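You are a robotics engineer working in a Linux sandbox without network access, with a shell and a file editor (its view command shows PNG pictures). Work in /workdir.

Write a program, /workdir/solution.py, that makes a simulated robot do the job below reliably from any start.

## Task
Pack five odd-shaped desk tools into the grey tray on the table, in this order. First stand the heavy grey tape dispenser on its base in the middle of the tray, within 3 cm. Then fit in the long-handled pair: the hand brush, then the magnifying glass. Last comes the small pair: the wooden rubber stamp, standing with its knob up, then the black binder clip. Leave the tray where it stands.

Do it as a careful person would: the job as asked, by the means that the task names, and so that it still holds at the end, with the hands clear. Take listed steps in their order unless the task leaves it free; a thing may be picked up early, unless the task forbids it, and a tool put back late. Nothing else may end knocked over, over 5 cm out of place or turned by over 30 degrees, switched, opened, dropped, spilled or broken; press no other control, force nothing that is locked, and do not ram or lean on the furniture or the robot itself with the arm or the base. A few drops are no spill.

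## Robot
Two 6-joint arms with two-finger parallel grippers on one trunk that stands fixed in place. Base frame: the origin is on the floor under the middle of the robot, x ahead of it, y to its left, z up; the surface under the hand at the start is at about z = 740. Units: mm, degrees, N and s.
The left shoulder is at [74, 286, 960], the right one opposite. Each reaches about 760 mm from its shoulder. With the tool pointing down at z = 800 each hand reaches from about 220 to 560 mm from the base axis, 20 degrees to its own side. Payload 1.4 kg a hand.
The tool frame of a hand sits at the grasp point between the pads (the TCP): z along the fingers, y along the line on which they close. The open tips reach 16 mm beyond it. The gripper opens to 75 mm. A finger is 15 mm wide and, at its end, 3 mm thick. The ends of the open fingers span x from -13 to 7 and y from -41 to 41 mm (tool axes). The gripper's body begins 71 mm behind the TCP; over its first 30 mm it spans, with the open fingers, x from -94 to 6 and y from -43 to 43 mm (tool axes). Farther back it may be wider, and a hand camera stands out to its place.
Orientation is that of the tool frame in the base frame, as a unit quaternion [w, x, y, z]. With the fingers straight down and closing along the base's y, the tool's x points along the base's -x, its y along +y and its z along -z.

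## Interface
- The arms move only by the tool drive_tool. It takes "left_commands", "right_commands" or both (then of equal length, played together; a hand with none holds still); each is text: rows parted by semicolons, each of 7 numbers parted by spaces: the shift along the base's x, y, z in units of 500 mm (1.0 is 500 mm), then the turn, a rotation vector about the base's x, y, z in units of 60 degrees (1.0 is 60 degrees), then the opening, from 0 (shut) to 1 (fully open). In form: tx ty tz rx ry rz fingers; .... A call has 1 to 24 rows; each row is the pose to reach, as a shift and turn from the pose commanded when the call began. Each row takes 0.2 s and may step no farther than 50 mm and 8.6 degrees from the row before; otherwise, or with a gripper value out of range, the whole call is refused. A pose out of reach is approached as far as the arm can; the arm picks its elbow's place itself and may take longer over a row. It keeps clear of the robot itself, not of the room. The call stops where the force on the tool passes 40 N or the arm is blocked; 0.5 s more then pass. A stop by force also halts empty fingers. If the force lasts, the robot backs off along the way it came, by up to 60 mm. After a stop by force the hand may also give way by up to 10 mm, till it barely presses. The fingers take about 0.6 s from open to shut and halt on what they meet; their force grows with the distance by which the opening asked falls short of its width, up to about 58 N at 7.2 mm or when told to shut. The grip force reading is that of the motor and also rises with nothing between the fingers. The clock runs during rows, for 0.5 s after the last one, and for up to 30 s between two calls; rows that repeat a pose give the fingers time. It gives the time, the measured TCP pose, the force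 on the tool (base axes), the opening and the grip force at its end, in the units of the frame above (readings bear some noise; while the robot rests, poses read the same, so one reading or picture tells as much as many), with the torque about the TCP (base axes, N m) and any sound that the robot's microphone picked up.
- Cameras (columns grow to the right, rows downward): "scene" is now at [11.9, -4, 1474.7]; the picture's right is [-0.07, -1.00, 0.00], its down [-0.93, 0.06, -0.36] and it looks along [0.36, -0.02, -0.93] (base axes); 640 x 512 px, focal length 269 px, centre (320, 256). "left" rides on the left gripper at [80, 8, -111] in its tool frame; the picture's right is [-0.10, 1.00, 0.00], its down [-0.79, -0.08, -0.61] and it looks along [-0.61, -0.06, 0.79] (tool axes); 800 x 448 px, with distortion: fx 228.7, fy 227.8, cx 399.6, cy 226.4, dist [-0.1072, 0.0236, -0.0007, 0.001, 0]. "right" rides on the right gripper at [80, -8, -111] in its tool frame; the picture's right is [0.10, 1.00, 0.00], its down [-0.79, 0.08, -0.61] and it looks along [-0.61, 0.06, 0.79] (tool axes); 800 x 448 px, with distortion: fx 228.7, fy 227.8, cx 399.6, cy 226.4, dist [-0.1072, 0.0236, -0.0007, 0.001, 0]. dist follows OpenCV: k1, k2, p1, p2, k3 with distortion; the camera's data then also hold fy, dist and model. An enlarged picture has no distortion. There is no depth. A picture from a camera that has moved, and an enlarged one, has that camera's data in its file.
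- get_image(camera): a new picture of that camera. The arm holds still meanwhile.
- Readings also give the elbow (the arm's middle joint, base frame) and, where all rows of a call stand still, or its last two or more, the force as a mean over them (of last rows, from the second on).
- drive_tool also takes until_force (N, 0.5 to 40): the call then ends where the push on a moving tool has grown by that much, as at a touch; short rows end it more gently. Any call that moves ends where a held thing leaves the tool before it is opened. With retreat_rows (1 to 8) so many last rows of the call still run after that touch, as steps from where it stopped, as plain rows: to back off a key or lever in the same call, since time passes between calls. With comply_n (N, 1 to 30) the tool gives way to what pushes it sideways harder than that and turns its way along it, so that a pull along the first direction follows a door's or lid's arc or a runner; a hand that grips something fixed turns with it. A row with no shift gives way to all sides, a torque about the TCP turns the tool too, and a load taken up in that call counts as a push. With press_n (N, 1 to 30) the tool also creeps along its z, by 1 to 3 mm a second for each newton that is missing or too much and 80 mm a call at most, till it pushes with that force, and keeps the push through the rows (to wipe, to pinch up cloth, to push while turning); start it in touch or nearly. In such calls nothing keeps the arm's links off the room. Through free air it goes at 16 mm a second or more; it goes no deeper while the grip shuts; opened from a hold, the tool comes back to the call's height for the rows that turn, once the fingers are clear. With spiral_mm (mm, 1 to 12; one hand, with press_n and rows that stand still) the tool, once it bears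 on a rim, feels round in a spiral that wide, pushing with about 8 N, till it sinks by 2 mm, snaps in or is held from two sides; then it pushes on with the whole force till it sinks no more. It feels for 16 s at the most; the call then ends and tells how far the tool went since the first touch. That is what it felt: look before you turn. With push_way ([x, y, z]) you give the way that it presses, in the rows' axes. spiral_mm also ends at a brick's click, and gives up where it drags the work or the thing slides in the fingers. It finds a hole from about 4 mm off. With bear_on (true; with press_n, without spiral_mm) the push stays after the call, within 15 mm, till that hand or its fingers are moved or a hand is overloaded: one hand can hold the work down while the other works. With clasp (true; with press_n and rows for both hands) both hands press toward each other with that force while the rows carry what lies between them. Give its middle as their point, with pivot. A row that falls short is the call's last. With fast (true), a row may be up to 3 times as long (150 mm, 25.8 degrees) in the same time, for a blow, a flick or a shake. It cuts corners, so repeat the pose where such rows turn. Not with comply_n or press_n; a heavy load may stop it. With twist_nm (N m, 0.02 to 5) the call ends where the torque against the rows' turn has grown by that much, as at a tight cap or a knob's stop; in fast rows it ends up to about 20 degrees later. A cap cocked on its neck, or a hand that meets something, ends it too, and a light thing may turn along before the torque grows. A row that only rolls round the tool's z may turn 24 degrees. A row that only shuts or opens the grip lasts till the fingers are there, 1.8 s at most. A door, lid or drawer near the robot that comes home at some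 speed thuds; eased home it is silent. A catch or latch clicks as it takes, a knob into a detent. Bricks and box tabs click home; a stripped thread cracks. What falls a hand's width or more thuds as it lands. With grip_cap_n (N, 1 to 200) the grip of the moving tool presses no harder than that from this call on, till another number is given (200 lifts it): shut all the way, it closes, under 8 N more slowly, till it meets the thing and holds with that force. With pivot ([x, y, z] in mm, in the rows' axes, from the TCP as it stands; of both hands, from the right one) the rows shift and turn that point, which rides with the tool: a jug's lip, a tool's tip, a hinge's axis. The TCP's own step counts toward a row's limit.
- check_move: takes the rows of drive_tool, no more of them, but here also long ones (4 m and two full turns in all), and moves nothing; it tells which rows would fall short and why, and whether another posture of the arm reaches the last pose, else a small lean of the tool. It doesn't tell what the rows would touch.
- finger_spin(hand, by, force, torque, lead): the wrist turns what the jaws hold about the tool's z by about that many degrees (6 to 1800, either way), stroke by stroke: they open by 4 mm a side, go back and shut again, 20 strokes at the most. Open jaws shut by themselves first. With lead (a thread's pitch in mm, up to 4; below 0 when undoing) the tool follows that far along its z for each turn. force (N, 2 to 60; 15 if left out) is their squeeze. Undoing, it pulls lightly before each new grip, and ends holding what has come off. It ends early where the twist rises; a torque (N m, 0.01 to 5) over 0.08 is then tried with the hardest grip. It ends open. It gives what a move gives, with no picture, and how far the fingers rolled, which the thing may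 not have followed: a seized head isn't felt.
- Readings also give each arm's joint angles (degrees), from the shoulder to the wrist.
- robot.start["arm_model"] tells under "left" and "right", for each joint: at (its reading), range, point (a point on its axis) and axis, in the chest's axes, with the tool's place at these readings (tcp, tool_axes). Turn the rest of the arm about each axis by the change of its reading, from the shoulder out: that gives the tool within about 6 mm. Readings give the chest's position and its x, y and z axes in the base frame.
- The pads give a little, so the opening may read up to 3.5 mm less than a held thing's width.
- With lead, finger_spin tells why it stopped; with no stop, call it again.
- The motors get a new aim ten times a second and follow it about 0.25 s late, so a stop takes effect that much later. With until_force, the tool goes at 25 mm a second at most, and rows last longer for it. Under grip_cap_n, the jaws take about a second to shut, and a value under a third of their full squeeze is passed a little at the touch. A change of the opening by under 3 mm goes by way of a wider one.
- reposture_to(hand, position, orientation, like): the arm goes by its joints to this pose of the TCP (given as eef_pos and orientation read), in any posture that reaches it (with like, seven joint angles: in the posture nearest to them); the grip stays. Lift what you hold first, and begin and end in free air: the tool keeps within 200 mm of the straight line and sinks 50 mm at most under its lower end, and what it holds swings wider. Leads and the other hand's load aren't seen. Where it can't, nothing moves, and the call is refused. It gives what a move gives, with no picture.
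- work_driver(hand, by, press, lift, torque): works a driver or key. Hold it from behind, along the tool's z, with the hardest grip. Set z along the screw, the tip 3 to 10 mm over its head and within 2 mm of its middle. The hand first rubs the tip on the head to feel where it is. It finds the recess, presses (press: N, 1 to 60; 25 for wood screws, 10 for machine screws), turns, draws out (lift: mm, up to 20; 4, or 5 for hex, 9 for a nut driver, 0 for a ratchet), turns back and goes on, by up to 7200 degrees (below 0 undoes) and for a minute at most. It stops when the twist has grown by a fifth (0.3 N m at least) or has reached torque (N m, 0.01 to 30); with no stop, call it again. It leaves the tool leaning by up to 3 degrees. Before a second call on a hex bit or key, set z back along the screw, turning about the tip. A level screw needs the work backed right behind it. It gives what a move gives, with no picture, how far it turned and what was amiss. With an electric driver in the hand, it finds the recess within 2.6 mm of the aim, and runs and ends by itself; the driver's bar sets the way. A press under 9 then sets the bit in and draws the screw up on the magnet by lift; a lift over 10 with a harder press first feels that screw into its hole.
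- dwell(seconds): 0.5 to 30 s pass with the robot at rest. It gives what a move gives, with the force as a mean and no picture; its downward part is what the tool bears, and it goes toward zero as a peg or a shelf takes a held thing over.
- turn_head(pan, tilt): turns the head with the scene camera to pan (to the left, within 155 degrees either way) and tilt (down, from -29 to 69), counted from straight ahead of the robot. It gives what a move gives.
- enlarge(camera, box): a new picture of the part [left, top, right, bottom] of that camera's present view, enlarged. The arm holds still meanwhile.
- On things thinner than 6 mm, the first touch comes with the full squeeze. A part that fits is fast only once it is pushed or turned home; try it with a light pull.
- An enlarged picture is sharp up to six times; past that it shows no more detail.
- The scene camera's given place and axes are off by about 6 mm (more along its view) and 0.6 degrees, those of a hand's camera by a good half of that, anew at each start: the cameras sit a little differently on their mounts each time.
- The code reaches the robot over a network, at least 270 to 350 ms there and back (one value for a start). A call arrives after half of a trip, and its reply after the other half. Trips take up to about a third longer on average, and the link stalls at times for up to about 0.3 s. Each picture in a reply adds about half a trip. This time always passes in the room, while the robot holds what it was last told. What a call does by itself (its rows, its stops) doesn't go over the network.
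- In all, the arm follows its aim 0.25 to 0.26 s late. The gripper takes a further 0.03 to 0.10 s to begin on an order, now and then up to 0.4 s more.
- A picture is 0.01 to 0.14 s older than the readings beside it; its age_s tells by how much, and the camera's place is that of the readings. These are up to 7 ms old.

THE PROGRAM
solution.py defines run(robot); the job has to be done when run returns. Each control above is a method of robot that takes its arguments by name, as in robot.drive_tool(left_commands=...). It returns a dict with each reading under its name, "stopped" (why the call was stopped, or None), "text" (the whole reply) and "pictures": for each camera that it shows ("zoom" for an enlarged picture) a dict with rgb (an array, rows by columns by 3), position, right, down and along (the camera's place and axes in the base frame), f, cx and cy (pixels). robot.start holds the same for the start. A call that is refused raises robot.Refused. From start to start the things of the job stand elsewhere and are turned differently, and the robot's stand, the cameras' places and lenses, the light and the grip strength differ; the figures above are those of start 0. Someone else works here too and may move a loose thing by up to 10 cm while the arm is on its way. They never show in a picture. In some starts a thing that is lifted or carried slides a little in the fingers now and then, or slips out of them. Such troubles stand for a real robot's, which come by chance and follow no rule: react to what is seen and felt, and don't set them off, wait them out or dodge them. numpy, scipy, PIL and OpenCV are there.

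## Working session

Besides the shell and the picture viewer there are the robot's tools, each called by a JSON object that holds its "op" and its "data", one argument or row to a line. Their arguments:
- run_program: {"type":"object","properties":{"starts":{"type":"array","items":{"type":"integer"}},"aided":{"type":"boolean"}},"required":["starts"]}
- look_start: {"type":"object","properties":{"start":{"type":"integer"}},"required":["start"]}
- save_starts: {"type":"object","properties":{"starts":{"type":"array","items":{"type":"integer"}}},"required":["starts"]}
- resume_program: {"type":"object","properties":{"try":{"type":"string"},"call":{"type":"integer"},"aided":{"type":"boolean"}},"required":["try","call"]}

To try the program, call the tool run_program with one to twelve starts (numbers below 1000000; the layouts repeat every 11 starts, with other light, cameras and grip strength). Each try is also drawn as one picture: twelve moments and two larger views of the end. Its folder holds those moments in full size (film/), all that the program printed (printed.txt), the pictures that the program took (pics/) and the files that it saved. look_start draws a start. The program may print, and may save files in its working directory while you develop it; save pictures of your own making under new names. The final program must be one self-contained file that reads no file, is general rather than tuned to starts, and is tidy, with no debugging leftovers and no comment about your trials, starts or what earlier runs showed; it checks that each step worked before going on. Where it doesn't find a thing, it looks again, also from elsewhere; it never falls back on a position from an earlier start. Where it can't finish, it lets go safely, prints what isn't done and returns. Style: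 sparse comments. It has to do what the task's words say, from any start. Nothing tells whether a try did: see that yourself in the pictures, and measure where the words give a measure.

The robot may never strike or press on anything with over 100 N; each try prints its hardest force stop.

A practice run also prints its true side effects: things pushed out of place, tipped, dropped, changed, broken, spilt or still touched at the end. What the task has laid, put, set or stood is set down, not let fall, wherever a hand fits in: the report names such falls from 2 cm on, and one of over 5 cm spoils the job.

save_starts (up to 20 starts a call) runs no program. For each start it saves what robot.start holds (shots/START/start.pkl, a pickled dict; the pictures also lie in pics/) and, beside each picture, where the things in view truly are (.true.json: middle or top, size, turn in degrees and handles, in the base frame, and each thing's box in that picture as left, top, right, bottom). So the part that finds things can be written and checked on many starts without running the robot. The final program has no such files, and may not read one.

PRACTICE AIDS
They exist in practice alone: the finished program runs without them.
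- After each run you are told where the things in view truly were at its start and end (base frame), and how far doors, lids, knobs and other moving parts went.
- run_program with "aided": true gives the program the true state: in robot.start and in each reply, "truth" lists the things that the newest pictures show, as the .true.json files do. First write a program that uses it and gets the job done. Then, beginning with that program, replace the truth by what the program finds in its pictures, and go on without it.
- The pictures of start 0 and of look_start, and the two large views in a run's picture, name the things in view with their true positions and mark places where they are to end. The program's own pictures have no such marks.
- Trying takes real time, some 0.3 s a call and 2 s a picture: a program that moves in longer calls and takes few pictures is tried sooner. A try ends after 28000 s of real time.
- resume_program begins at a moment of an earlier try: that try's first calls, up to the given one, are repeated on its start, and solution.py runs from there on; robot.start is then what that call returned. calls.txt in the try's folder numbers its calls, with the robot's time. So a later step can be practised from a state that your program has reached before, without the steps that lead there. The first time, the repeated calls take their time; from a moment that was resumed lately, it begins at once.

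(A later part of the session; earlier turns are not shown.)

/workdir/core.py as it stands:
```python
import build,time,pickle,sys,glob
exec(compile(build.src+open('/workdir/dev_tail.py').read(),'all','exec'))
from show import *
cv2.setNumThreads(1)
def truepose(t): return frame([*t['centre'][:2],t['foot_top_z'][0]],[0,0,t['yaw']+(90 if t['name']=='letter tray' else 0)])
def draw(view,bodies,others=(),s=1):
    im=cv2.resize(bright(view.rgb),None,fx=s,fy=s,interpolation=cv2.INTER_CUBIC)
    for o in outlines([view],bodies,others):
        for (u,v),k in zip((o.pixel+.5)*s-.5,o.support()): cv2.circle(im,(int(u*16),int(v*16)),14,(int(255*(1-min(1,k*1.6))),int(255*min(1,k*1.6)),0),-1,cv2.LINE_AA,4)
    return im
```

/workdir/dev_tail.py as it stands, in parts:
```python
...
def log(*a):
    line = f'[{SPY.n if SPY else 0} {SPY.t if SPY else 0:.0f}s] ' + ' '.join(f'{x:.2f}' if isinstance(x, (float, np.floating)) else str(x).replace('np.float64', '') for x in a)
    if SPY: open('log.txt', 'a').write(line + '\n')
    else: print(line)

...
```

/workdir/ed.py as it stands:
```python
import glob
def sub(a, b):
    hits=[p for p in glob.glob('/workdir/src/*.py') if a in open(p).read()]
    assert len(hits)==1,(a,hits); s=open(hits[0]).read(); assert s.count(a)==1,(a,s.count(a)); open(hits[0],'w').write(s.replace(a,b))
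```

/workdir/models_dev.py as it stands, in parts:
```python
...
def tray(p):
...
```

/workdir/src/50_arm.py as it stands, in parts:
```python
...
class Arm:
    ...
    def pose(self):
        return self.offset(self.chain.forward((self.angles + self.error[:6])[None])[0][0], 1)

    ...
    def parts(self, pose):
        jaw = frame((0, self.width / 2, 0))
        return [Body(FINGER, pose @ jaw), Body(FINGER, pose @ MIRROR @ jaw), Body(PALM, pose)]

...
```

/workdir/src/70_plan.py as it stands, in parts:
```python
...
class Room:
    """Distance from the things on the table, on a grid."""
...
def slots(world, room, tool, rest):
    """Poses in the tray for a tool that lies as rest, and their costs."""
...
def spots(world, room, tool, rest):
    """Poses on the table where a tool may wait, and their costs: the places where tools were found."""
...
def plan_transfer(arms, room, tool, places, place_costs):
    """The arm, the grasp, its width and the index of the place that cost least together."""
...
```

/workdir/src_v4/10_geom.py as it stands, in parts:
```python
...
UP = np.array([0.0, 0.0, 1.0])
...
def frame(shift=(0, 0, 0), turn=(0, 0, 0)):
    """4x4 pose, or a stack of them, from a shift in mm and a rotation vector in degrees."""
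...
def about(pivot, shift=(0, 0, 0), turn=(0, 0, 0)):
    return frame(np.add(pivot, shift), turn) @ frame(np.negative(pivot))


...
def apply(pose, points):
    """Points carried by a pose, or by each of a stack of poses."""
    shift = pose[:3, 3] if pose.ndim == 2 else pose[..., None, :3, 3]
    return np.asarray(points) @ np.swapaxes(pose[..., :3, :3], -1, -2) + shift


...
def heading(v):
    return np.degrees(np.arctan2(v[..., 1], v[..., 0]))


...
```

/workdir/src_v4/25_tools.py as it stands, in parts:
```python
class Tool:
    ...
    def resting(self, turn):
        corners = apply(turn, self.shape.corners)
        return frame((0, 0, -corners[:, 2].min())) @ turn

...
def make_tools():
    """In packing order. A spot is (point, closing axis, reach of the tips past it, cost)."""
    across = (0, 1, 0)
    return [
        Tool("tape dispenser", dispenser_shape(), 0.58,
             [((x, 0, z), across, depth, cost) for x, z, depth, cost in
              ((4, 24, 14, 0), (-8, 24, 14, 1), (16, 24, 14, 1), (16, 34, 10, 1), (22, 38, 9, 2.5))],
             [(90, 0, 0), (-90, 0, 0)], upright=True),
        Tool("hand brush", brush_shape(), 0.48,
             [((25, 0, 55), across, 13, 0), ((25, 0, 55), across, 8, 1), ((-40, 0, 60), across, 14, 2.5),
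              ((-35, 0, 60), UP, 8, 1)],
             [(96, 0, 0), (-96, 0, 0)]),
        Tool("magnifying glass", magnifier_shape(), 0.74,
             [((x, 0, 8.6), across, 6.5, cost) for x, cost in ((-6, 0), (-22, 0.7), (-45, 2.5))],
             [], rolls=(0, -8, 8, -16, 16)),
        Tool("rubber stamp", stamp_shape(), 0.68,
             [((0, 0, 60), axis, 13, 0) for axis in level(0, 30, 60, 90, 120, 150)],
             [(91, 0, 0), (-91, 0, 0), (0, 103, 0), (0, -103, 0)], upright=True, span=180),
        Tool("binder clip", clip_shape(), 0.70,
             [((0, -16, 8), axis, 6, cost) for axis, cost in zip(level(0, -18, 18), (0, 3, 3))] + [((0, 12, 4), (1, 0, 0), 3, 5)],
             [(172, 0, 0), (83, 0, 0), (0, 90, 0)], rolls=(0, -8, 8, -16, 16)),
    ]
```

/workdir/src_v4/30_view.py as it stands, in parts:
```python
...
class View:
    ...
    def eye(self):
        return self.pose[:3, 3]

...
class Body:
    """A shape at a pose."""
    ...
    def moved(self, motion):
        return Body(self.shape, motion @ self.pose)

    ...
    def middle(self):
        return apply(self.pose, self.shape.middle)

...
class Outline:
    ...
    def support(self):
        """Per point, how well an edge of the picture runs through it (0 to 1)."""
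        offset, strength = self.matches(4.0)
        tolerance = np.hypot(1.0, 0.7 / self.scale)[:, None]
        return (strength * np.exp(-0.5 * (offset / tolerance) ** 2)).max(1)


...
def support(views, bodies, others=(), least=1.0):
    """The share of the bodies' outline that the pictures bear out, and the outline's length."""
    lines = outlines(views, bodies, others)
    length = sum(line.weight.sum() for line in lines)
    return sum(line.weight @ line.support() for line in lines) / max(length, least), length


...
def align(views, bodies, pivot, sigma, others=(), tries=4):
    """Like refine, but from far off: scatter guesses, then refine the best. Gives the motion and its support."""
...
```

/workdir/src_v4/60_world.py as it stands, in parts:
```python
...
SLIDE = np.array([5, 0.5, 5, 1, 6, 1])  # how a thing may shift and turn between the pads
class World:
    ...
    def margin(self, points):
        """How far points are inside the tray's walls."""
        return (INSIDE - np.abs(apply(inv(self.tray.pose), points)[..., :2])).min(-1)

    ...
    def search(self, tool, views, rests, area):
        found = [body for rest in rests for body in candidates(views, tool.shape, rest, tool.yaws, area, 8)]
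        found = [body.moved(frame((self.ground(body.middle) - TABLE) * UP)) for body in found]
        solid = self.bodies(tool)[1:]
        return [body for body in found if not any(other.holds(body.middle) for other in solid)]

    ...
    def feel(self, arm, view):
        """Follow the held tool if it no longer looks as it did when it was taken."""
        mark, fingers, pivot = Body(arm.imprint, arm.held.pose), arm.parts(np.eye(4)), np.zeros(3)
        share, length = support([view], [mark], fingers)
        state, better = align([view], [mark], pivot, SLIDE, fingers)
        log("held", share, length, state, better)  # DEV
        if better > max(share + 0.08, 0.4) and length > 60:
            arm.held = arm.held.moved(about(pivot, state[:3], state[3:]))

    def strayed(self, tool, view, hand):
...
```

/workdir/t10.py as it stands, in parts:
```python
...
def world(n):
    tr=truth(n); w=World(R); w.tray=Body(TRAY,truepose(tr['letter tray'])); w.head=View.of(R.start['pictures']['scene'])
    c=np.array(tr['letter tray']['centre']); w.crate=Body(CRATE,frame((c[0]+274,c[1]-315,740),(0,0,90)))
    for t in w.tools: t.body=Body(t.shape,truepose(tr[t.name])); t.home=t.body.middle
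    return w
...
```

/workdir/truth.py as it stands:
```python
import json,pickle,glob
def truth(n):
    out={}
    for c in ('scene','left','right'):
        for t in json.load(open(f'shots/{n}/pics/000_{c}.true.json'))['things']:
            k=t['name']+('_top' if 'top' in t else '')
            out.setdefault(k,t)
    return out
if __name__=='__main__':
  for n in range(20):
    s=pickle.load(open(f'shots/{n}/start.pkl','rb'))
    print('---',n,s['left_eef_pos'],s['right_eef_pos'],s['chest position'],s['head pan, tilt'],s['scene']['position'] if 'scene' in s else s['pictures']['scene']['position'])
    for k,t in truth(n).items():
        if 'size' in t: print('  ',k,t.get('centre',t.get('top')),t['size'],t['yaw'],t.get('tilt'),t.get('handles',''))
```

View /workdir/v/a.png

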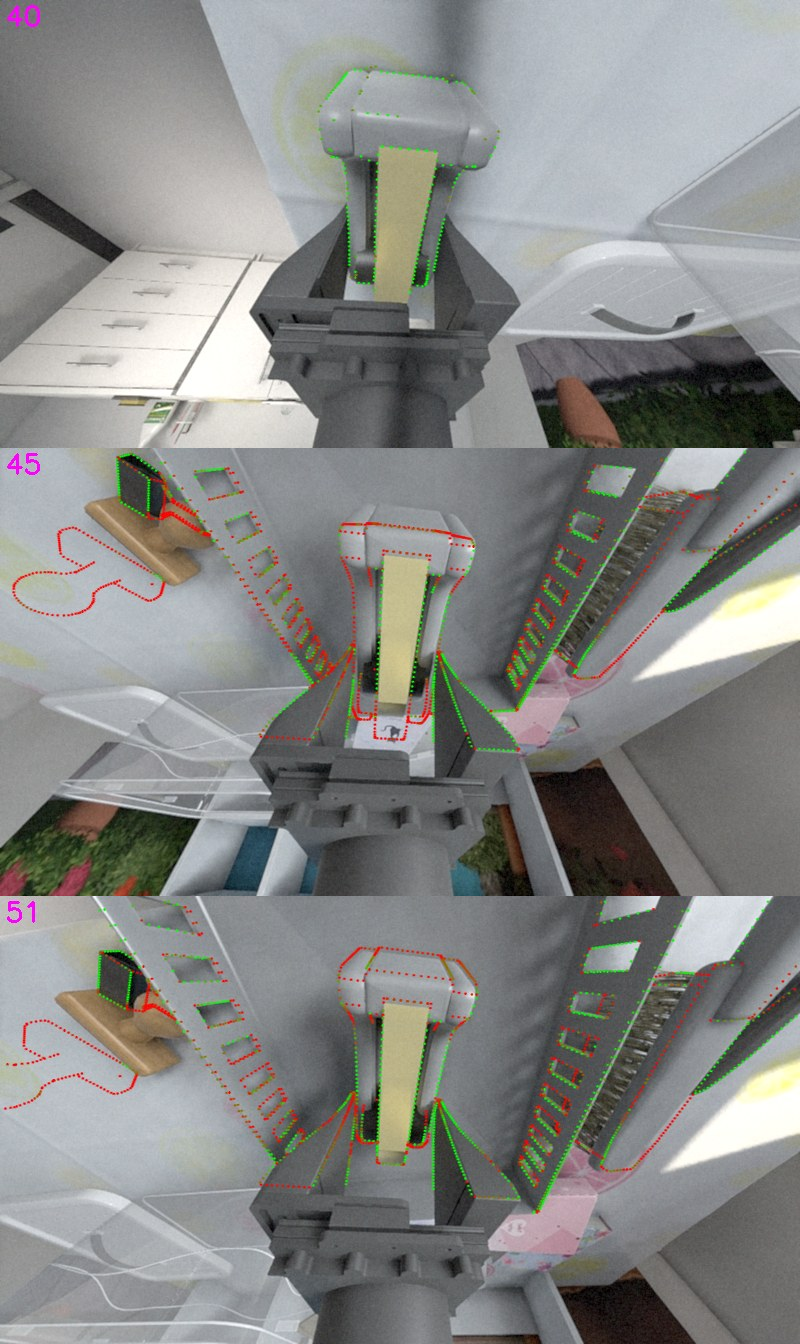

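```bash
cd /workdir; sed -n '/^\[166 /,$p' runs/023_start90/log.txt | grep -v " error \| settled \| route \| unmoved \| tray " | grep -v " move " | cut -c1-200 | head -70
```

```text
[166 333s] grip 29.20 30.85
[171 342s] trouble INJECTED rubber stamp
[172 344s] trouble the rubber stamp has slipped out
[182 351s] find hand brush 0.47 [-39.9 206.4  24.8] yaw -5 tilt 96 | true [-39.  171.7  18. ] yaw -3 tilt 90
[183 351s] find rubber stamp 0.71 [ -43.  -220.3   16.6] yaw 9 tilt 91 | true [ -50.1 -178.2   16. ] yaw -171 tilt 89
[184 351s] find binder clip 0.77 [ -97.2 -194.5   -0. ] yaw -41 tilt 0 | true [ -97.4 -192.3    8. ] yaw -42 tilt 0
[184 351s] option left (c9.3 p[ 261.1 -191.   761.2] yaw-130 lean13 roll8 open45 tilt8) (c10.3 p[472.6  72.1 766.2] yaw-118 lean13 roll8 open59 tilt0)
[184 351s] option right (c7.4 p[ 255.2 -197.5  758.5] yaw31 lean20 roll-0 open62 tilt0) (c8.7 p[433.4  60.8 762.5] yaw72 lean20 roll0 open62 tilt0)
[184 351s] option left (c3.9 p[ 314.2 -146.4  758.1] yaw-80 lean11 roll-0 open57 tilt8) (c5.1 p[281.1 315.8 758.1] yaw0 lean11 roll0 open57 tilt0)
[184 351s] option right (c1.5 p[ 314.3 -146.9  758.5] yaw-80 lean1 roll-0 open57 tilt0) (c3.3 p[ 279.8 -435.8  758.5] yaw0 lean1 roll0 open57 tilt0)
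[186 351s] plan rubber stamp right (c1.5 p[ 314.3 -146.9  758.5] yaw-80 lean1 roll-0 open57 tilt0) tabletable
[188 395s] observe right [ 0.2 -0.4 -1.1  0.5 -0.3  0.2] 0.35 ta:0.42/315 ma:0.57/86 ru:0.33/279 bi:0.31/227
[188 395s] target 0.59 0.26
[190 398s] observe right [ 0.7 -0.7  0.4  0.2  0.2 -0.3] 0.39 ta:0.52/235 ma:0.53/72 ru:0.40/252 bi:0.34/151
[190 398s] target 0.65 0.33
[192 402s] at grasp [-0.1 -0.3 -0.2] [ 0.1 -0.1  0.2]
[194 405s] grip 29.80 30.85
[199 413s] held 0.62 53.14 [ 0.2  0.   0.7  0.  -0.5  0. ] 0.64
[199 413s] observe right [-1.4 -4.7 -0.7 -1.3  0.9 -0. ] 0.33 ta:0.36/1410 ha:0.25/88 ma:0.32/219 bi:0.45/224
[199 413s] end 291 (c48.8 p[ 279.9 -435.8  758.7] yaw-0 lean1 roll-0 open56 tilt0) [ -27.2 -448.    16.6] 90.00
[204 418s] held 0.60 53.14 [ 0.1  0.   0.8  0.  -0.2 -0.1] 0.66
[204 418s] observe right [-0.6  0.4  1.3 -0.2  0.1  0.2] 0.37 ta:0.33/514 bi:0.46/221
[211 427s] down -2.67 [-0.  -0.9  2.7]
[213 430s] sprang [-0.1 -0.3  0. ] [ -26.9 -448.1   16.6] yaw 90 tilt 91 | true [ -66.8 -447.9   16. ] yaw -92 tilt 89
[216 433s] observe right [ 0.9 -0.5 -0.5  0.1  0.  -0.2] 0.34 ta:0.38/1342 ha:0.29/74 ma:0.25/109 ru:0.32/295 bi:0.45/226
[216 433s] left [ -25.1 -449.    16.6] yaw 89 tilt 91 | true [ -66.8 -447.9   16. ] yaw -92 tilt 89
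[223 437s] find hand brush 0.47 [-39.9 206.4  24.8] yaw -5 tilt 96 | true [-39.  171.7  18. ] yaw -3 tilt 90
[223 437s] option left (c2.9 p[ 264.  -190.6  758.5] yaw-131 lean20 roll0 open58 tilt8) (c4.2 p[432.2  71.5 762.6] yaw-105 lean20 roll0 open58 tilt0)
[223 437s] option right (c1.9 p[ 257.  -198.6  758.5] yaw49 lean20 roll-0 open58 tilt0) (c3.0 p[429.5  61.2 762.6] yaw75 lean20 roll0 open58 tilt0)
[223 437s] option right (c4.8 p[ 280.9 -436.4  757.9] yaw-1 lean41 roll0 open57 tilt0) (c15.3 p[ 341.8 -433.4  803.4] yaw90 lean50 roll0 open57 tilt0)
[225 437s] plan rubber stamp right (c4.8 p[ 280.9 -436.4  757.9] yaw-1 lean41 roll0 open57 tilt0) table
[227 470s] observe right [ 0.4  2.7 -1.3  0.1 -0.6 -0.3] 0.37 ta:0.38/941 ha:0.31/37 ru:0.43/303 bi:0.43/231
[227 470s] target 0.69 0.30
[238 478s] find hand brush 0.47 [-39.8 206.4  24.8] yaw -5 tilt 96 | true [-39.  171.7  18. ] yaw -3 tilt 90
[238 478s] option left (c2.9 p[ 263.9 -190.6  758.5] yaw-131 lean20 roll0 open58 tilt8) (c4.2 p[432.2  71.5 762.6] yaw-105 lean20 roll0 open58 tilt0)
[238 478s] option right (c1.9 p[ 257.  -198.6  758.5] yaw49 lean20 roll-0 open58 tilt0) (c3.0 p[429.5  61.2 762.6] yaw75 lean20 roll0 open58 tilt0)
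[238 478s] option right (c4.9 p[ 281.  -436.5  757.9] yaw-1 lean41 roll-0 open57 tilt0) (c15.4 p[ 341.8 -433.3  803.4] yaw90 lean50 roll0 open57 tilt0)
[239 478s] barred right [ 281.  -436.5  757.9] right hand would fall short: row 4 (row 4: the arm would meet the robot's body; short by 100.0 mm and 1.0 degrees; another posture of the arm reaches the
[239 478s] option right (c1.6 p[ 282.4 -436.5  758.4] yaw-1 lean1 roll-0 open57 tilt0) (c2.4 p[ 279.8 -435.8  758.5] yaw0 lean1 roll0 open57 tilt0)
[240 478s] barred right [ 282.4 -436.5  758.4] right hand would fall short: row 4 (row 4: the arm would meet the robot's body; short by 4.0 mm and 0.0 degrees; no clear posture reaches the last pose f
[240 478s] option right (c1.2 p[ 281.5 -436.5  758.6] yaw-1 lean21 roll-0 open57 tilt0) (c2.9 p[ 278.9 -435.8  758.6] yaw0 lean21 roll0 open57 tilt0)
[241 478s] barred right [ 281.5 -436.5  758.6] right hand would fall short: row 4 (row 4: the arm would meet the robot's body; short by 55.0 mm and 0.0 degrees; no clear posture reaches the last pose 
[241 478s] option right (c1.4 p[ 283.6 -436.6  758.9] yaw-1 lean19 roll-0 open75 tilt0) (c3.5 p[ 280.9 -435.8  759. ] yaw0 lean19 roll0 open75 tilt0)
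[243 478s] plan rubber stamp right (c1.4 p[ 283.6 -436.6  758.9] yaw-1 lean19 roll-0 open75 tilt0) tabletable
[245 513s] observe right [-1.2  0.1  4.4 -0.4  1.1  0.7] 0.37 ta:0.40/1131 ma:0.37/274 ru:0.32/293 bi:0.36/229
[245 513s] target 0.57 0.27
[247 516s] observe right [-1.8 -1.5  0.1  0.1 -0.2 -0. ] 0.38 ta:0.23/199 ma:0.06/14 ru:0.34/295 bi:0.38/216
[247 516s] target 0.59 0.32
[249 520s] at grasp [0.7 0.9 0.5] [-0.   0.2 -0.4]
[251 523s] grip 57.60 60.59
[256 528s] held 0.63 138.80 [-0.5  0.1  1.6 -0.  -1.3 -0. ] 0.64
[256 528s] observe right [ 1.5  1.   1.2 -0.3  0.  -0.1] 0.36 ta:0.40/1368 ha:0.27/42 ma:0.40/403 bi:0.34/225
[256 528s] end 293 (c50.2 p[ 280.1 -435.8  758.7] yaw0 lean19 roll0 open75 tilt0) [ -27.2 -448.    16.6] 90.00
[261 534s] held 0.64 138.80 [-0.4  0.1  1.2  0.  -1.  -0.1] 0.65
[261 534s] observe right [-1.4 -1.9  0.3  0.  -0.  -0. ] 0.39 ta:0.27/188 bi:0.40/220
[268 543s] down -2.85 [-1.6 -0.9  2.5]
[270 546s] sprang [ 0.1 -0.2 -0. ] [ -26.1 -449.2   16.6] yaw 90 tilt 91 | true [ -67.8 -447.9   16. ] yaw -91 tilt 89
[273 548s] observe right [ 1.2  1.3  0.1 -0.   0.1 -0.2] 0.36 ta:0.41/1360 ha:0.31/39 ma:0.40/409 ru:0.30/293 bi:0.37/225
[273 548s] left [ -25.7 -448.6   16.6] yaw 90 tilt 91 | true [ -67.8 -447.9   16. ] yaw -91 tilt 89
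[282 553s] find hand brush 0.47 [-39.9 206.4  24.8] yaw -5 tilt 96 | true [-39.  171.7  18. ] yaw -3 tilt 90
[282 553s] option left (c3.0 p[ 263.9 -190.7  758.5] yaw-131 lean20 roll0 open58 tilt8) (c4.2 p[432.2  71.5 762.6] yaw-105 lean20 roll0 open58 tilt0)
[282 553s] option right (c1.9 p[ 257.  -198.7  758.5] yaw49 lean20 roll-0 open58 tilt0) (c3.1 p[429.5  61.2 762.7] yaw75 lean20 roll0 open58 tilt0)
[282 553s] option right (c3.0 p[ 283.4 -436.5  759. ] yaw0 lean19 roll0 open75 tilt0) (c5.2 p[ 283.  -451.6  759. ] yaw15 lean19 roll0 open75 tilt0)
[284 553s] plan rubber stamp right (c3.0 p[ 283.4 -436.5  759. ] yaw0 lean19 roll0 open75 tilt0) tabletable
[286 586s] observe right [ 0.3  1.1 -1.6  0.1  0.   0.3] 0.37 ta:0.41/1207 ha:0.45/26 ma:0.38/298 ru:0.30/293 bi:0.34/228
[286 586s] target 0.55 0.25
[288 589s] observe right [-1.3 -2.4 -1.   0.4 -0.1 -0.1] 0.38 ta:0.28/252 ma:0.04/19 ru:0.34/295 bi:0.38/214
[288 589s] target 0.59 0.32
[290 593s] at grasp [ 0.7 -0.  -0.6] [-0.4  0.2  0. ]
[292 596s] grip 57.60 60.59
```

```bash
cd /workdir; for s in 88 89 91 92 93; do echo == $s; grep "stamp\|clip" runs/023_start$s/log.txt | grep " find \| plan \| trouble " | tail -n +3 | cut -c1-170 | head -16; done
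```

```text
== 88
[249 801s] plan rubber stamp right (c0.8 p[ 327.  -396.4  802. ] yaw-7 lean20 roll-1 open57 tilt0) 
[263 855s] trouble INJECTED rubber stamp
[264 856s] trouble the rubber stamp has slipped out
[277 862s] find rubber stamp 0.91 [ -63.2 -365.5   -0.1] yaw 95 tilt 0 | true [ -64.  -364.8   39. ] yaw -85 tilt 0
[279 862s] plan rubber stamp right (c0.9 p[ 314.4 -393.1  802.1] yaw2 lean20 roll-0 open57 tilt0) 
[319 945s] plan binder clip right (c6.7 p[ 303.9 -214.6  758. ] yaw15 lean10 roll-0 open32 tilt0) 
[332 972s] trouble INJECTED binder clip
[333 974s] trouble the binder clip has slipped out
[343 980s] find binder clip 0.57 [-201.5  360.2   18.4] yaw -177 tilt 172 | true [-829.7 -486.1 -732. ] yaw -35 tilt 0
[345 994s] find binder clip 0.56 [-128.9    2.    29. ] yaw 80 tilt 83 | true [-829.7 -486.1 -732. ] yaw -35 tilt 0
[349 1007s] find binder clip 0.65 [  60.4 -327.3   25.1] yaw 166 tilt 83 | true [-829.7 -486.1 -732. ] yaw -35 tilt 0
[353 1021s] find binder clip 0.52 NONE
[357 1038s] find binder clip 0.52 NONE
[361 1051s] plan binder clip left (c1.4 p[223.  320.  758.5] yaw90 lean18 roll-0 open58 tilt0) 
[363 1058s] trouble the binder clip isn't where it was
[369 1065s] plan binder clip left (c1.4 p[222.6 319.9 758.5] yaw90 lean18 roll-0 open58 tilt0) 
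== 89
[283 642s] plan rubber stamp right (c0.9 p[ 523.4 -286.3  801.6] yaw-1 lean20 roll-0 open57 tilt0) 
[297 673s] trouble INJECTED rubber stamp
[298 675s] trouble the rubber stamp has slipped out
[304 681s] find rubber stamp 0.84 [  78.2 -274.1   -0.1] yaw 96 tilt 0 | true [  79. -274.   39.] yaw -84 tilt 0
[306 681s] plan rubber stamp right (c1.9 p[ 535.3 -296.2  801.5] yaw6 lean30 roll-0 open57 tilt0) 
[347 743s] plan binder clip right (c6.2 p[ 466.8 -198.3  758. ] yaw-53 lean10 roll-0 open40 tilt0) 
[362 774s] trouble INJECTED binder clip
[363 776s] trouble the binder clip has slipped out
[370 783s] find binder clip 0.72 [  28.6 -176.6   -0. ] yaw -112 tilt 0 | true [  11. -168.   25.] yaw -112 tilt 97
[372 783s] plan binder clip right (c7.8 p[ 496.5 -201.2  758. ] yaw-22 lean10 roll0 open32 tilt0) 
[381 806s] trouble the fingers didn't close on the binder clip as they should
[388 814s] plan binder clip right (c9.2 p[ 496.5 -201.5  758. ] yaw-22 lean10 roll0 open40 tilt0) 
[398 836s] trouble the fingers didn't close on the binder clip as they should
[405 844s] plan binder clip right (c6.2 p[ 472.7 -191.7  758. ] yaw-23 lean0 roll0 open40 tilt0) 
== 91
[193 394s] plan rubber stamp right (c0.8 p[ 315.  -315.7  802.1] yaw20 lean19 roll-0 open56 tilt0) 
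[234 461s] plan binder clip right (c4.5 p[ 394.3 -155.7  758. ] yaw-37 lean10 roll-0 open44 tilt0) 
[248 491s] trouble INJECTED binder clip
[249 493s] trouble the binder clip has slipped out
[255 499s] find binder clip 0.86 [  29.6 -213.1    0. ] yaw -143 tilt 0 | true [  31. -213.    8.] yaw -143 tilt 0
[257 499s] plan binder clip right (c1.8 p[ 421.6 -180.9  758. ] yaw-53 lean10 roll-0 open58 tilt0) 
== 92
[258 820s] plan rubber stamp right (c0.8 p[ 342.2 -385.1  802.4] yaw-51 lean19 roll-0 open57 tilt0) 
[272 877s] trouble INJECTED rubber stamp
[273 879s] trouble the rubber stamp has slipped out
[287 885s] find rubber stamp 0.83 [ -74.9 -433.4   16.6] yaw 10 tilt 91 | true [ -67. -473.   16.] yaw 9 tilt 89
[289 885s] plan rubber stamp right (c4.9 p[ 342.2 -472.5  759.1] yaw-80 lean31 roll-0 open57 tilt15) 
[293 924s] trouble the rubber stamp isn't where it was
[304 934s] find rubber stamp 0.86 [  -1.5 -430.4   16.6] yaw 9 tilt 91 | true [   6. -470.   16.] yaw 8 tilt 89
[306 934s] plan rubber stamp right (c6.8 p[ 414.3 -469.9  759.1] yaw-82 lean31 roll0 open57 tilt15) 
[348 1017s] plan binder clip right (c4.8 p[ 405.6 -160.3  758.5] yaw22 lean30 roll-0 open50 tilt0) 
[361 1069s] trouble INJECTED binder clip
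[362 1071s] trouble the binder clip has slipped out
[378 1078s] find binder clip 0.70 [ -39.5 -180.     0. ] yaw 159 tilt 0 | true [ -39. -179.    8.] yaw 160 tilt 0
[380 1121s] find binder clip 0.61 [  -6.  -143.2   -0.1] yaw -75 tilt 0 | true [ -39. -179.    8.] yaw 160 tilt 0
[384 1135s] find binder clip 0.74 [ 246.3 -484.1   25.1] yaw 154 tilt 83 | true [ -39. -179.    8.] yaw 160 tilt 0
[386 1147s] trouble there is no way to take the binder clip and fit it in
[402 1147s] find binder clip 0.70 [ -39.5 -180.    -0. ] yaw 159 tilt 0 | true [ -39. -179.    8.] yaw 160 tilt 0
== 93
[258 790s] plan rubber stamp right (c0.3 p[ 307.8 -330.2  802.5] yaw-34 lean10 roll-0 open57 tilt0) 
[273 841s] trouble INJECTED rubber stamp
[274 843s] trouble the rubber stamp has slipped out
[286 849s] find rubber stamp 0.87 [ -21.7 -351.8   -0. ] yaw 15 tilt 0 | true [ -21. -352.   39.] yaw -164 tilt 0
[288 849s] plan rubber stamp right (c0.3 p[ 335.  -331.4  802.6] yaw-14 lean10 roll-0 open56 tilt0) 
[330 924s] plan binder clip right (c0.1 p[ 380.1 -228.   757.6] yaw79 lean0 roll0 open58 tilt0) 
[345 976s] trouble INJECTED binder clip
[346 977s] trouble the binder clip has slipped out
[358 985s] find binder clip 0.73 [  66.5 -163.1    0. ] yaw 43 tilt 0 | true [  67. -163.    8.] yaw 43 tilt 0
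[360 985s] plan binder clip right (c4.5 p[ 432.3 -151.4  758. ] yaw-46 lean10 roll0 open44 tilt15) 
```

```bash
cd /workdir; sed -n '/^\[292 /,$p' runs/023_start90/log.txt | grep -v " error \| settled \| route \| unmoved \| tray \| option \| find hand" | grep -v " move " | cut -c1-180 | head -60
```

```text
[292 596s] grip 57.60 60.59
[297 602s] held 0.63 151.56 [-0.6  0.1  1.6 -0.1 -1.3  0. ] 0.64
[297 602s] observe right [ 1.6  1.3 -3.   0.2 -0.3  0.1] 0.36 ta:0.36/1367 ha:0.20/250 ma:0.39/552 bi:0.34/216
[297 602s] end 293 (c50.1 p[ 282.6 -451.7  759.8] yaw15 lean19 roll0 open75 tilt0) [ -27.2 -448.    16.6] 105.00
[302 608s] held 0.62 151.56 [-0.8  0.1  1.6 -0.1 -1.1  0. ] 0.62
[302 608s] observe right [-2.1 -0.4  1.8 -0.1  0.1 -0.1] 0.36 ta:0.35/709 ma:0.21/106 bi:0.35/212
[308 615s] down 0.07 [-1.3 -0.9 -0.5]
[310 618s] sprang [-0.  -0.2 -0. ] [ -25.  -448.2   16.6] yaw 105 tilt 91 | true [ -67.  -457.9   16. ] yaw -76 tilt 89
[313 621s] observe right [ 1.9  0.6 -1.9  0.2 -0.   0.1] 0.37 ta:0.38/1362 ha:0.20/251 ma:0.40/552 ru:0.32/293 bi:0.34/219
[313 621s] left [ -24.3 -448.8   16.6] yaw 104 tilt 91 | true [ -67.  -457.9   16. ] yaw -76 tilt 89
[324 626s] plan rubber stamp right (c2.4 p[ 282.7 -452.2  758.5] yaw16 lean31 roll0 open57 tilt0) table
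[326 662s] observe right [ 2.8 -1.3  1.2 -0.6 -0.5 -0. ] 0.31 ta:0.26/1258 ha:0.34/131 ma:0.31/285 ru:0.34/304 bi:0.40/208
[326 662s] target 0.60 0.32
[328 665s] observe right [-1.3  0.9 -1.2  0.2  0.1 -0.2] 0.34 ta:0.27/999 ha:0.37/117 ma:0.44/126 ru:0.39/276 bi:0.42/183
[328 665s] target 0.64 0.37
[330 669s] at grasp [-1.5  0.4 -1.5] [ 0.2 -0.   0.1]
[332 672s] grip 29.60 30.85
[338 683s] held 0.46 81.53 [-1.8 -0.1 -1.5  0.1  2.  -0.1] 0.53
[338 683s] observe right [0. 0. 0. 0. 0. 0.] 0.00
[338 683s] trouble the right hand's camera doesn't show what was expected
[341 687s] held 0.49 81.53 [-1.5 -0.  -0.8  0.   1.2 -0.1] 0.54
[341 687s] observe right [0. 0. 0. 0. 0. 0.] 0.00
[341 687s] trouble the right hand's camera doesn't show what was expected
[344 690s] held 0.49 81.53 [-1.5 -0.  -0.3  0.   0.9 -0.1] 0.56
[344 690s] observe right [0. 0. 0. 0. 0. 0.] 0.00
[344 690s] trouble the right hand's camera doesn't show what was expected
[347 694s] held 0.47 81.53 [-1.9 -0.1 -0.4  0.1  1.2 -0.1] 0.53
[347 694s] observe right [0. 0. 0. 0. 0. 0.] 0.00
[347 694s] trouble the right hand's camera doesn't show what was expected
[347 694s] trouble no place was found for the rubber stamp as it is held
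[370 725s] find tape dispenser 1.00 [ 10.8 -11.9   4.3] yaw -11 tilt 0 | true [ 10.8 -11.2  40. ] yaw -12 tilt 0
[376 725s] find rubber stamp 0.81 [ -23.5 -435.5   16.5] yaw 110 tilt 91 | true [ -61.8 -448.    16. ] yaw -72 tilt 89
[378 725s] plan rubber stamp right (c3.7 p[ 288.6 -443.8  759.1] yaw-160 lean41 roll-0 open57 tilt0) 
[381 770s] observe right [ -5.4 -15.    6.6  -1.9  -1.2  -2.2] 0.38 ta:0.34/160 ma:0.40/264 ru:0.30/287 bi:0.35/241
[381 770s] target 0.54 0.38
[383 773s] observe right [-0.4 -1.6 -3.3  0.5  0.6 -0.1] 0.45 ru:0.35/292 bi:0.33/243
[383 773s] target 0.60 0.28
[387 779s] at grasp [ 0.8 -1.   0.7] [0.  0.1 0.4]
[389 782s] grip 29.20 30.85
[396 800s] held 0.43 116.98 [-0.3 -0.1  0.3  0.1  0.5 -0.1] 0.42
[396 800s] observe right [-3.3  7.   2.6  0.5  0.2 -0.5] 0.34 ta:0.31/756 ha:0.10/174 ma:0.42/544
[396 800s] end 67 (c3.5 p[311.9 -63.3 803.3] yaw75 lean50 roll0 open55 tilt0) [-54. -72.   4.] -14.66
[401 805s] held 0.20 116.98 [-5.7 -0.   5.6  0.1 -4.9 -0.3] 0.36
[401 805s] observe right [0.1 0.3 0.6 0.  0.1 0.1] 0.31 ta:0.29/713 ha:0.17/91 ma:0.25/359
[408 814s] down -3.29 [-0.3 -0.2  5.5]
[410 817s] sprang [0.  0.2 0. ] [-52.9 -62.8   4. ] yaw -15 tilt 0 | true [-46.1 -63.2  43. ] yaw 165 tilt 0
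[413 820s] observe right [ 1.6 -0.2  0.7  0.   0.2  0.6] 0.36 ta:0.42/1156 ha:0.24/279 ma:0.41/553 ru:0.39/256
[413 820s] left [-47.9 -62.2   4. ] yaw -15 tilt 0 | true [-46.1 -63.2  43. ] yaw 165 tilt 0
[423 827s] barred right [ 257.  -198.7  758.6] right hand would fall short: row 4 (row 4: the arm would meet the robot's body; short by 30.0 mm and 0.0 degrees; no clear posture re
[424 827s] barred right [ 257.3 -196.6  758.1] right hand would fall short: row 4 (row 4: the arm would meet the robot's body; short by 33.0 mm and 0.0 degrees; no clear posture re
[426 827s] plan binder clip left (c4.8 p[ 263.9 -190.7  758.5] yaw-131 lean20 roll0 open58 tilt8) 
[428 866s] observe left [-2.   3.5  4.6  0.1  0.6 -1.1] 0.51 ma:0.69/94 bi:0.42/242
[428 866s] target 0.71 0.62
[431 870s] observe left [-0.3  0.3  1.2 -0.   0.6  0.1] 0.59 ma:0.72/139 bi:0.48/213
[431 870s] target 0.77 0.69
[433 874s] at grasp [-1.6  0.7 -0.8] [ 0.  -0.2  0. ]
[435 877s] grip 30.80 31.60
[439 885s] SOUND heard: thud
[440 886s] trouble INJECTED binder clip
[441 888s] trouble the binder clip has slipped out
```

```bash
cd /workdir; cat t10.py; cat > s2.py <<'EOF'
import glob,re,numpy as np
# where tools were moved to: first and later 'find' truth
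for d in sorted(glob.glob('runs/0[012]*_start*')):
    if '023_' in d: continue
    try: L=open(d+'/log.txt').read().splitlines()
    except: continue
    first={}; gripped=set(); cur=None
    for l in L:
        m=re.search(r'\] plan (\w+ \w+)',l)
        if m: cur=m.group(1)
        if '] grip ' in l: gripped.add(cur)
        m=re.search(r'\] (find|unmoved) (\w+ \w+).*true \[(.*)\] yaw (-?\d+)',l)
        if m and m.group(2) not in gripped:
            p=np.array(m.group(3).split(),float); k=m.group(2)
            if k in first and np.linalg.norm(p-first[k][0])>20: print(d[5:],k,first[k][0][:2],p[:2],(p-first[k][0])[:2].round(),int(m.group(4))-first[k][1])
            first[k]=(p,int(m.group(4)))
EOF
python s2.py
```

```text
from core import *
from truth import truth
class R: start=pickle.load(open('shots/0/start.pkl','rb'))
arms=[Arm(R,s) for s in ('left','right')]
def world(n):
    tr=truth(n); w=World(R); w.tray=Body(TRAY,truepose(tr['letter tray'])); w.head=View.of(R.start['pictures']['scene'])
    c=np.array(tr['letter tray']['centre']); w.crate=Body(CRATE,frame((c[0]+274,c[1]-315,740),(0,0,90)))
    for t in w.tools: t.body=Body(t.shape,truepose(tr[t.name])); t.home=t.body.middle
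    return w
if __name__=='__main__':
  for n in map(int,sys.argv[1:]):
    w=world(n); print('--',n); said=[]
    log.__globals__['log']=lambda *a: said.append(a)
    for t in w.tools:
        said.clear(); t0=time.time(); room=Room(w,t); S=slots(w,room,t,t.rests[0]); S=(S[0],S[1]+(crowding(arms,room,w.tools[-1],S[0]) if t is w.tools[-2] else 0)); said.clear(); t2=time.time(); plan=plan_transfer(arms,room,t,*S); t3=time.time()
        if not plan: print(t.name,'NO PLAN',len(S[0])); continue
        arm,grasp,width,k=plan; slot=S[0][k]; o=[a for a in said if a[1]==arm.side][0]
        short=lambda d:d[:d.index(' p[')]+d[d.index(']')+1:].replace(' roll0','').replace(' roll-0','').replace(' tilt0','')
        print(f'{t.name[:2]} {arm.side[0]} {t2-t0:.0f}+{t3-t2:.0f}s w{width:.0f} z{grasp.pose[2,3]-740:.0f}',short(o[2]),short(o[3]),(inv(w.tray.pose)@slot)[:2,3],round(heading(slot[:3,0])),f'{S[1][k]:.1f}')
        t.body=Body(t.shape,slot)
014_start45 magnifying glass [ -3. 379.] [ 20.6 389.5] [24. 10.] -2
017_start59 binder clip [  -9. -183.] [ -69. -237.] [-60. -54.] -6
017_start61 binder clip [  43. -172.] [ 104. -200.] [ 61. -28.] 10
017_start64 magnifying glass [-66. 352.] [ 30. 286.] [ 96. -66.] -42
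017_start65 binder clip [ -87. -265.] [ -39. -328.] [ 48. -63.] 335
021_start67 tape dispenser [  55. -388.] [ -36. -406.] [-91. -18.] 3
022_start82 tape dispenser [ 109. -381.] [  86. -448.] [-23. -67.] -1
022_start83 binder clip [  42. -171.] [ -15. -242.] [-57. -71.] -6
022_start84 tape dispenser [  46. -224.] [  65. -308.] [ 19. -84.] 1
022_start85 magnifying glass [ 41. 346.] [ 15. 284.] [-26. -62.] 9
022_start87 magnifying glass [ 94. 336.] [171. 361.] [77. 25.] 5
```

```bash
cd /workdir; cat > /tmp/p2.py <<'EOF'
import sys; sys.path.insert(0,'/workdir')
from ed import sub
sub("[(96, 0, 0), (-96, 0, 0)]),", "[(90, 0, 0), (-90, 0, 0)]),")
sub("""        corners = apply(turn, self.shape.corners)
        return frame((0, 0, -corners[:, 2].min())) @ turn""", """        return frame((0, 0, -apply(turn, self.shape.cloud)[:, 2].min())) @ turn""")
sub("""        mark, fingers, pivot = Body(arm.imprint, arm.held.pose), arm.parts(np.eye(4)), np.zeros(3)
        share, length = support([view], [mark], fingers)
        state, better = align([view], [mark], pivot, SLIDE, fingers)
        log("held", share, length, state, better)  # DEV
        if better > max(share + 0.08, 0.4) and length > 60:
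            arm.held = arm.held.moved(about(pivot, state[:3], state[3:]))
""", """        fingers, pivot = arm.parts(np.eye(4)), np.zeros(3)
        for _ in range(3):
            mark = Body(arm.imprint, arm.held.pose)
            share, length = support([view], [mark], fingers)
            state, better = align([view], [mark], pivot, SLIDE, fingers)
            log("held", share, length, state, better)  # DEV
            if better < max(share + 0.08, 0.4) or length < 60:
                break
            arm.held = arm.held.moved(about(pivot, state[:3], state[3:]))
""")
EOF
python /tmp/p2.py; cat core.py; cat > mc.py <<'EOF'
from t10 import *
G=log.__globals__; G['log']=lambda *a:None
rng=np.random.default_rng(int(sys.argv[1]))
for n in map(int,sys.argv[2:]):
    w=world(n); edge=w.tray.pose[0,3]-122
    for t in w.tools:
        room=Room(w,t); home=t.body; S=slots(w,room,t,t.rests[0]); out=[]
        for k in range(300):
            if len(out)>=6: break
            a=rng.uniform(0,2*np.pi); d=rng.uniform(55,100)
            b=home.moved(about(home.middle,(d*np.cos(a),d*np.sin(a),0),rng.normal()*8*UP))
            gap=room.gap(b.pose,t.points); pts=apply(b.pose,t.points)
            if gap<10 or b.middle[0]<edge+25 or w.margin(b.middle)>0 or b.middle[0]>edge+310 or abs(b.middle[1]-w.tray.pose[1,3])>470: continue
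            t.body=b; plan=plan_transfer(arms,room,t,*S)
            if not plan: 
                plan2=plan_transfer(arms,room,t,*spots(w,room,t,t.rests[0]))
                print('   NO PLAN',n,t.name,b.middle[:2].round(),round(heading(b.pose[:3,0])),'gap',gap.round(),'table ok' if plan2 else 'NONE',flush=True)
            out.append((float(gap.round()),round(float(plan[1].cost),1) if plan else None))
        t.body=home; print(n,t.name[:2],out,flush=True)
        plan=plan_transfer(arms,room,t,*S); t.body=Body(t.shape,S[0][plan[-1]])
EOF
export OMP_NUM_THREADS=1 OPENBLAS_NUM_THREADS=1; (timeout 560 python mc.py 1 0 1 2 3 4 5 > /tmp/mc1.txt 2>&1 &) ; timeout 560 python mc.py 2 6 7 8 9 10 > /tmp/mc2.txt 2>&1; sleep 5; cat /tmp/mc1.txt /tmp/mc2.txt
```

```text
import build,time,pickle,sys,glob
exec(compile(build.src+open('/workdir/dev_tail.py').read(),'all','exec'))
from show import *
cv2.setNumThreads(1)
def truepose(t): return frame([*t['centre'][:2],t['foot_top_z'][0]],[0,0,t['yaw']+(90 if t['name']=='letter tray' else 0)])
def draw(view,bodies,others=(),s=1):
    im=cv2.resize(bright(view.rgb),None,fx=s,fy=s,interpolation=cv2.INTER_CUBIC)
    for o in outlines([view],bodies,others):
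        for (u,v),k in zip((o.pixel+.5)*s-.5,o.support()): cv2.circle(im,(int(u*16),int(v*16)),14,(int(255*(1-min(1,k*1.6))),int(255*min(1,k*1.6)),0),-1,cv2.LINE_AA,4)
    return im
0 ta [(28.0, 1.2), (28.0, 0.6), (28.0, 6.7), (28.0, 0.4), (28.0, 0.4), (28.0, 5.1)]
0 ha [(20.0, 1.5), (16.0, 0.9), (28.0, 0.3), (12.0, 1.9), (12.0, 0.3), (12.0, 0.3)]
0 ma [(28.0, 0.3), (28.0, 0.4), (28.0, 0.3), (28.0, 1.0), (28.0, 0.3), (28.0, 0.3)]
0 ru [(28.0, 0.3), (28.0, 0.4), (28.0, 0.4), (28.0, 0.4), (28.0, 0.3), (28.0, 0.4)]
0 bi [(28.0, 1.7), (18.0, 9.9), (28.0, 1.4), (12.0, 12.5), (14.0, 11.7), (12.0, 13.2)]
   NO PLAN 1 tape dispenser [ 588. -465.] -97 gap 12.0 NONE
1 ta [(12.0, None), (16.0, 0.6), (28.0, 0.9), (28.0, 0.9), (28.0, 1.9), (28.0, 0.9)]
1 ha [(28.0, 0.9), (24.0, 1.0), (28.0, 0.9), (28.0, 0.9), (28.0, 0.9), (28.0, 1.7)]
1 ma [(28.0, 0.4), (28.0, 0.3), (28.0, 0.3), (28.0, 0.3), (28.0, 0.3), (28.0, 0.6)]
1 ru [(20.0, 5.7), (24.0, 5.4), (23.0, 1.0), (28.0, 0.9), (28.0, 0.4), (22.0, 6.0)]
1 bi [(18.0, 10.5), (20.0, 8.3), (26.0, 7.6), (28.0, 1.7), (12.0, 7.7), (28.0, 1.7)]
2 ta [(28.0, 0.5), (28.0, 3.2), (10.0, 0.3), (28.0, 0.3), (28.0, 3.3), (28.0, 11.1)]
2 ha [(20.0, 0.3), (21.0, 0.3), (28.0, 0.3), (11.0, 0.3), (22.0, 0.3), (22.0, 0.9)]
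2 ma [(28.0, 0.3), (28.0, 0.3), (28.0, 0.3), (16.0, 1.2), (28.0, 0.3), (28.0, 0.3)]
2 ru [(28.0, 0.9), (28.0, 0.9), (28.0, 0.9), (28.0, 0.3), (22.0, 0.9), (28.0, 0.9)]
2 bi [(28.0, 1.4), (28.0, 1.4), (28.0, 1.6), (28.0, 1.4), (28.0, 1.4), (28.0, 1.5)]
3 ta [(28.0, 2.8), (28.0, 0.4), (10.0, 1.5), (16.0, 0.3), (28.0, 1.0), (28.0, 0.3)]
3 ha [(28.0, 0.3), (28.0, 0.3), (28.0, 0.5), (28.0, 0.5), (28.0, 0.3), (28.0, 0.3)]
3 ma [(28.0, 0.3), (28.0, 0.3), (28.0, 0.3), (28.0, 0.3), (28.0, 0.3), (28.0, 0.3)]
3 ru [(28.0, 0.3), (28.0, 0.3), (28.0, 0.3), (28.0, 0.3), (28.0, 0.3), (28.0, 0.3)]
3 bi [(28.0, 1.7), (28.0, 7.8), (28.0, 4.8), (28.0, 1.7), (28.0, 1.4), (28.0, 1.5)]
   NO PLAN 4 tape dispenser [ 535. -279.] -90 gap 24.0 NONE
4 ta [(28.0, 0.5), (28.0, 0.6), (28.0, 0.5), (23.0, 0.4), (28.0, 2.6), (24.0, None)]
4 ha [(28.0, 0.3), (28.0, 0.4), (28.0, 0.3), (28.0, 0.3), (28.0, 0.5), (28.0, 0.3)]
4 ma [(28.0, 0.3), (28.0, 0.4), (28.0, 0.3), (28.0, 0.3), (28.0, 0.3), (28.0, 0.5)]
4 ru [(28.0, 0.3), (28.0, 0.4), (28.0, 0.4), (28.0, 0.3), (28.0, 0.3), (28.0, 0.3)]
4 bi [(22.0, 9.2), (28.0, 1.4), (28.0, 1.4), (28.0, 3.7), (28.0, 1.4), (28.0, 1.4)]
   NO PLAN 5 tape dispenser [ 484. -297.] -90 gap 24.0 NONE
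   NO PLAN 5 tape dispenser [ 491. -270.] -83 gap 11.0 NONE
5 ta [(10.0, 0.8), (28.0, 0.3), (24.0, None), (11.0, None), (28.0, 0.3), (28.0, 1.2)]
   NO PLAN 6 tape dispenser [ 529. -220.] -88 gap 17.0 NONE
   NO PLAN 6 tape dispenser [ 544. -341.] -95 gap 10.0 NONE
6 ta [(17.0, None), (28.0, 0.5), (24.0, 1.0), (28.0, 1.1), (13.0, 0.4), (10.0, None)]
6 ha [(11.0, 0.4), (28.0, 0.3), (28.0, 0.9), (28.0, 0.3), (10.0, 4.6), (16.0, 0.3)]
6 ma [(28.0, 0.4), (28.0, 0.4), (28.0, 0.4), (28.0, 1.3), (28.0, 1.4), (28.0, 0.3)]
6 ru [(28.0, 0.4), (28.0, 0.4), (28.0, 0.3), (28.0, 0.4), (28.0, 0.4), (28.0, 0.3)]
6 bi [(28.0, 22.2), (28.0, 1.7), (28.0, 1.7), (28.0, 9.6), (28.0, 1.4), (18.0, 6.0)]
7 ta [(28.0, 1.6), (28.0, 4.4), (28.0, 5.6), (28.0, 1.1), (12.0, 12.1), (28.0, 1.1)]
7 ha [(28.0, 1.0), (28.0, 0.9), (28.0, 0.9), (28.0, 0.9), (28.0, 0.9), (28.0, 0.9)]
7 ma [(28.0, 1.4), (28.0, 7.9), (28.0, 1.8), (28.0, 1.3), (28.0, 1.4), (28.0, 1.6)]
7 ru [(28.0, 0.3), (28.0, 1.5), (28.0, 1.0), (28.0, 0.3), (28.0, 0.9), (28.0, 0.6)]
7 bi [(28.0, 1.4), (28.0, 1.4), (12.0, 14.7), (28.0, 1.4), (28.0, 1.5), (28.0, 1.4)]
   NO PLAN 8 tape dispenser [ 532. -263.] -91 gap 26.0 NONE
   NO PLAN 8 tape dispenser [ 536. -236.] -98 gap 12.0 NONE
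8 ta [(28.0, 0.4), (26.0, None), (12.0, None), (28.0, 0.4), (16.0, 1.0), (20.0, 1.0)]
8 ha [(28.0, 0.3), (28.0, 0.4), (28.0, 0.6), (28.0, 0.5), (14.0, 0.3), (28.0, 0.3)]
8 ma [(28.0, 0.3), (28.0, 0.3), (28.0, 0.5), (28.0, 0.4), (28.0, 0.4), (28.0, 0.3)]
8 ru [(28.0, 0.4), (28.0, 0.4), (28.0, 0.3), (20.0, 0.3), (28.0, 0.4), (28.0, 0.3)]
8 bi [(28.0, 1.4), (28.0, 1.5), (28.0, 1.4), (28.0, 1.4), (28.0, 1.5), (28.0, 1.4)]
   NO PLAN 9 tape dispenser [ 534. -349.] -95 gap 18.0 NONE
9 ta [(28.0, 8.4), (28.0, 0.5), (18.0, None), (14.0, 4.5), (28.0, 0.5), (28.0, 0.8)]
9 ha [(11.0, 0.3), (24.0, 0.3), (28.0, 0.9), (27.0, 1.5), (28.0, 0.3), (15.0, 0.3)]
9 ma [(28.0, 1.3), (28.0, 1.3), (28.0, 1.3), (28.0, 1.3), (28.0, 1.3), (28.0, 1.4)]
9 ru [(28.0, 0.3), (28.0, 0.3), (28.0, 0.3), (28.0, 0.3), (28.0, 0.3), (28.0, 0.3)]
9 bi [(28.0, 1.5), (28.0, 1.6), (28.0, 1.5), (28.0, 1.7), (28.0, 1.7), (28.0, 1.7)]
   NO PLAN 10 tape dispenser [ 577. -344.] -85 gap 26.0 NONE
   NO PLAN 10 tape dispenser [ 591. -347.] -89 gap 16.0 NONE
   NO PLAN 10 tape dispenser [ 583. -340.] -87 gap 23.0 NONE
10 ta [(28.0, 5.6), (20.0, 5.9), (26.0, None), (16.0, None), (23.0, None), (27.0, 8.0)]
10 ha [(28.0, 1.0), (10.0, 0.9), (28.0, 0.9), (26.0, 2.0), (28.0, 0.9), (28.0, 0.9)]
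10 ma [(28.0, 0.3), (28.0, 1.4), (28.0, 0.3), (28.0, 0.4), (28.0, 0.3), (28.0, 0.3)]
10 ru [(28.0, 1.5), (21.0, 0.4), (24.0, 2.7), (14.0, 3.8), (28.0, 2.2), (28.0, 0.9)]
10 bi [(28.0, 2.0), (28.0, 1.8), (28.0, 4.5), (28.0, 1.5), (28.0, 1.4), (26.0, 7.4)]
```

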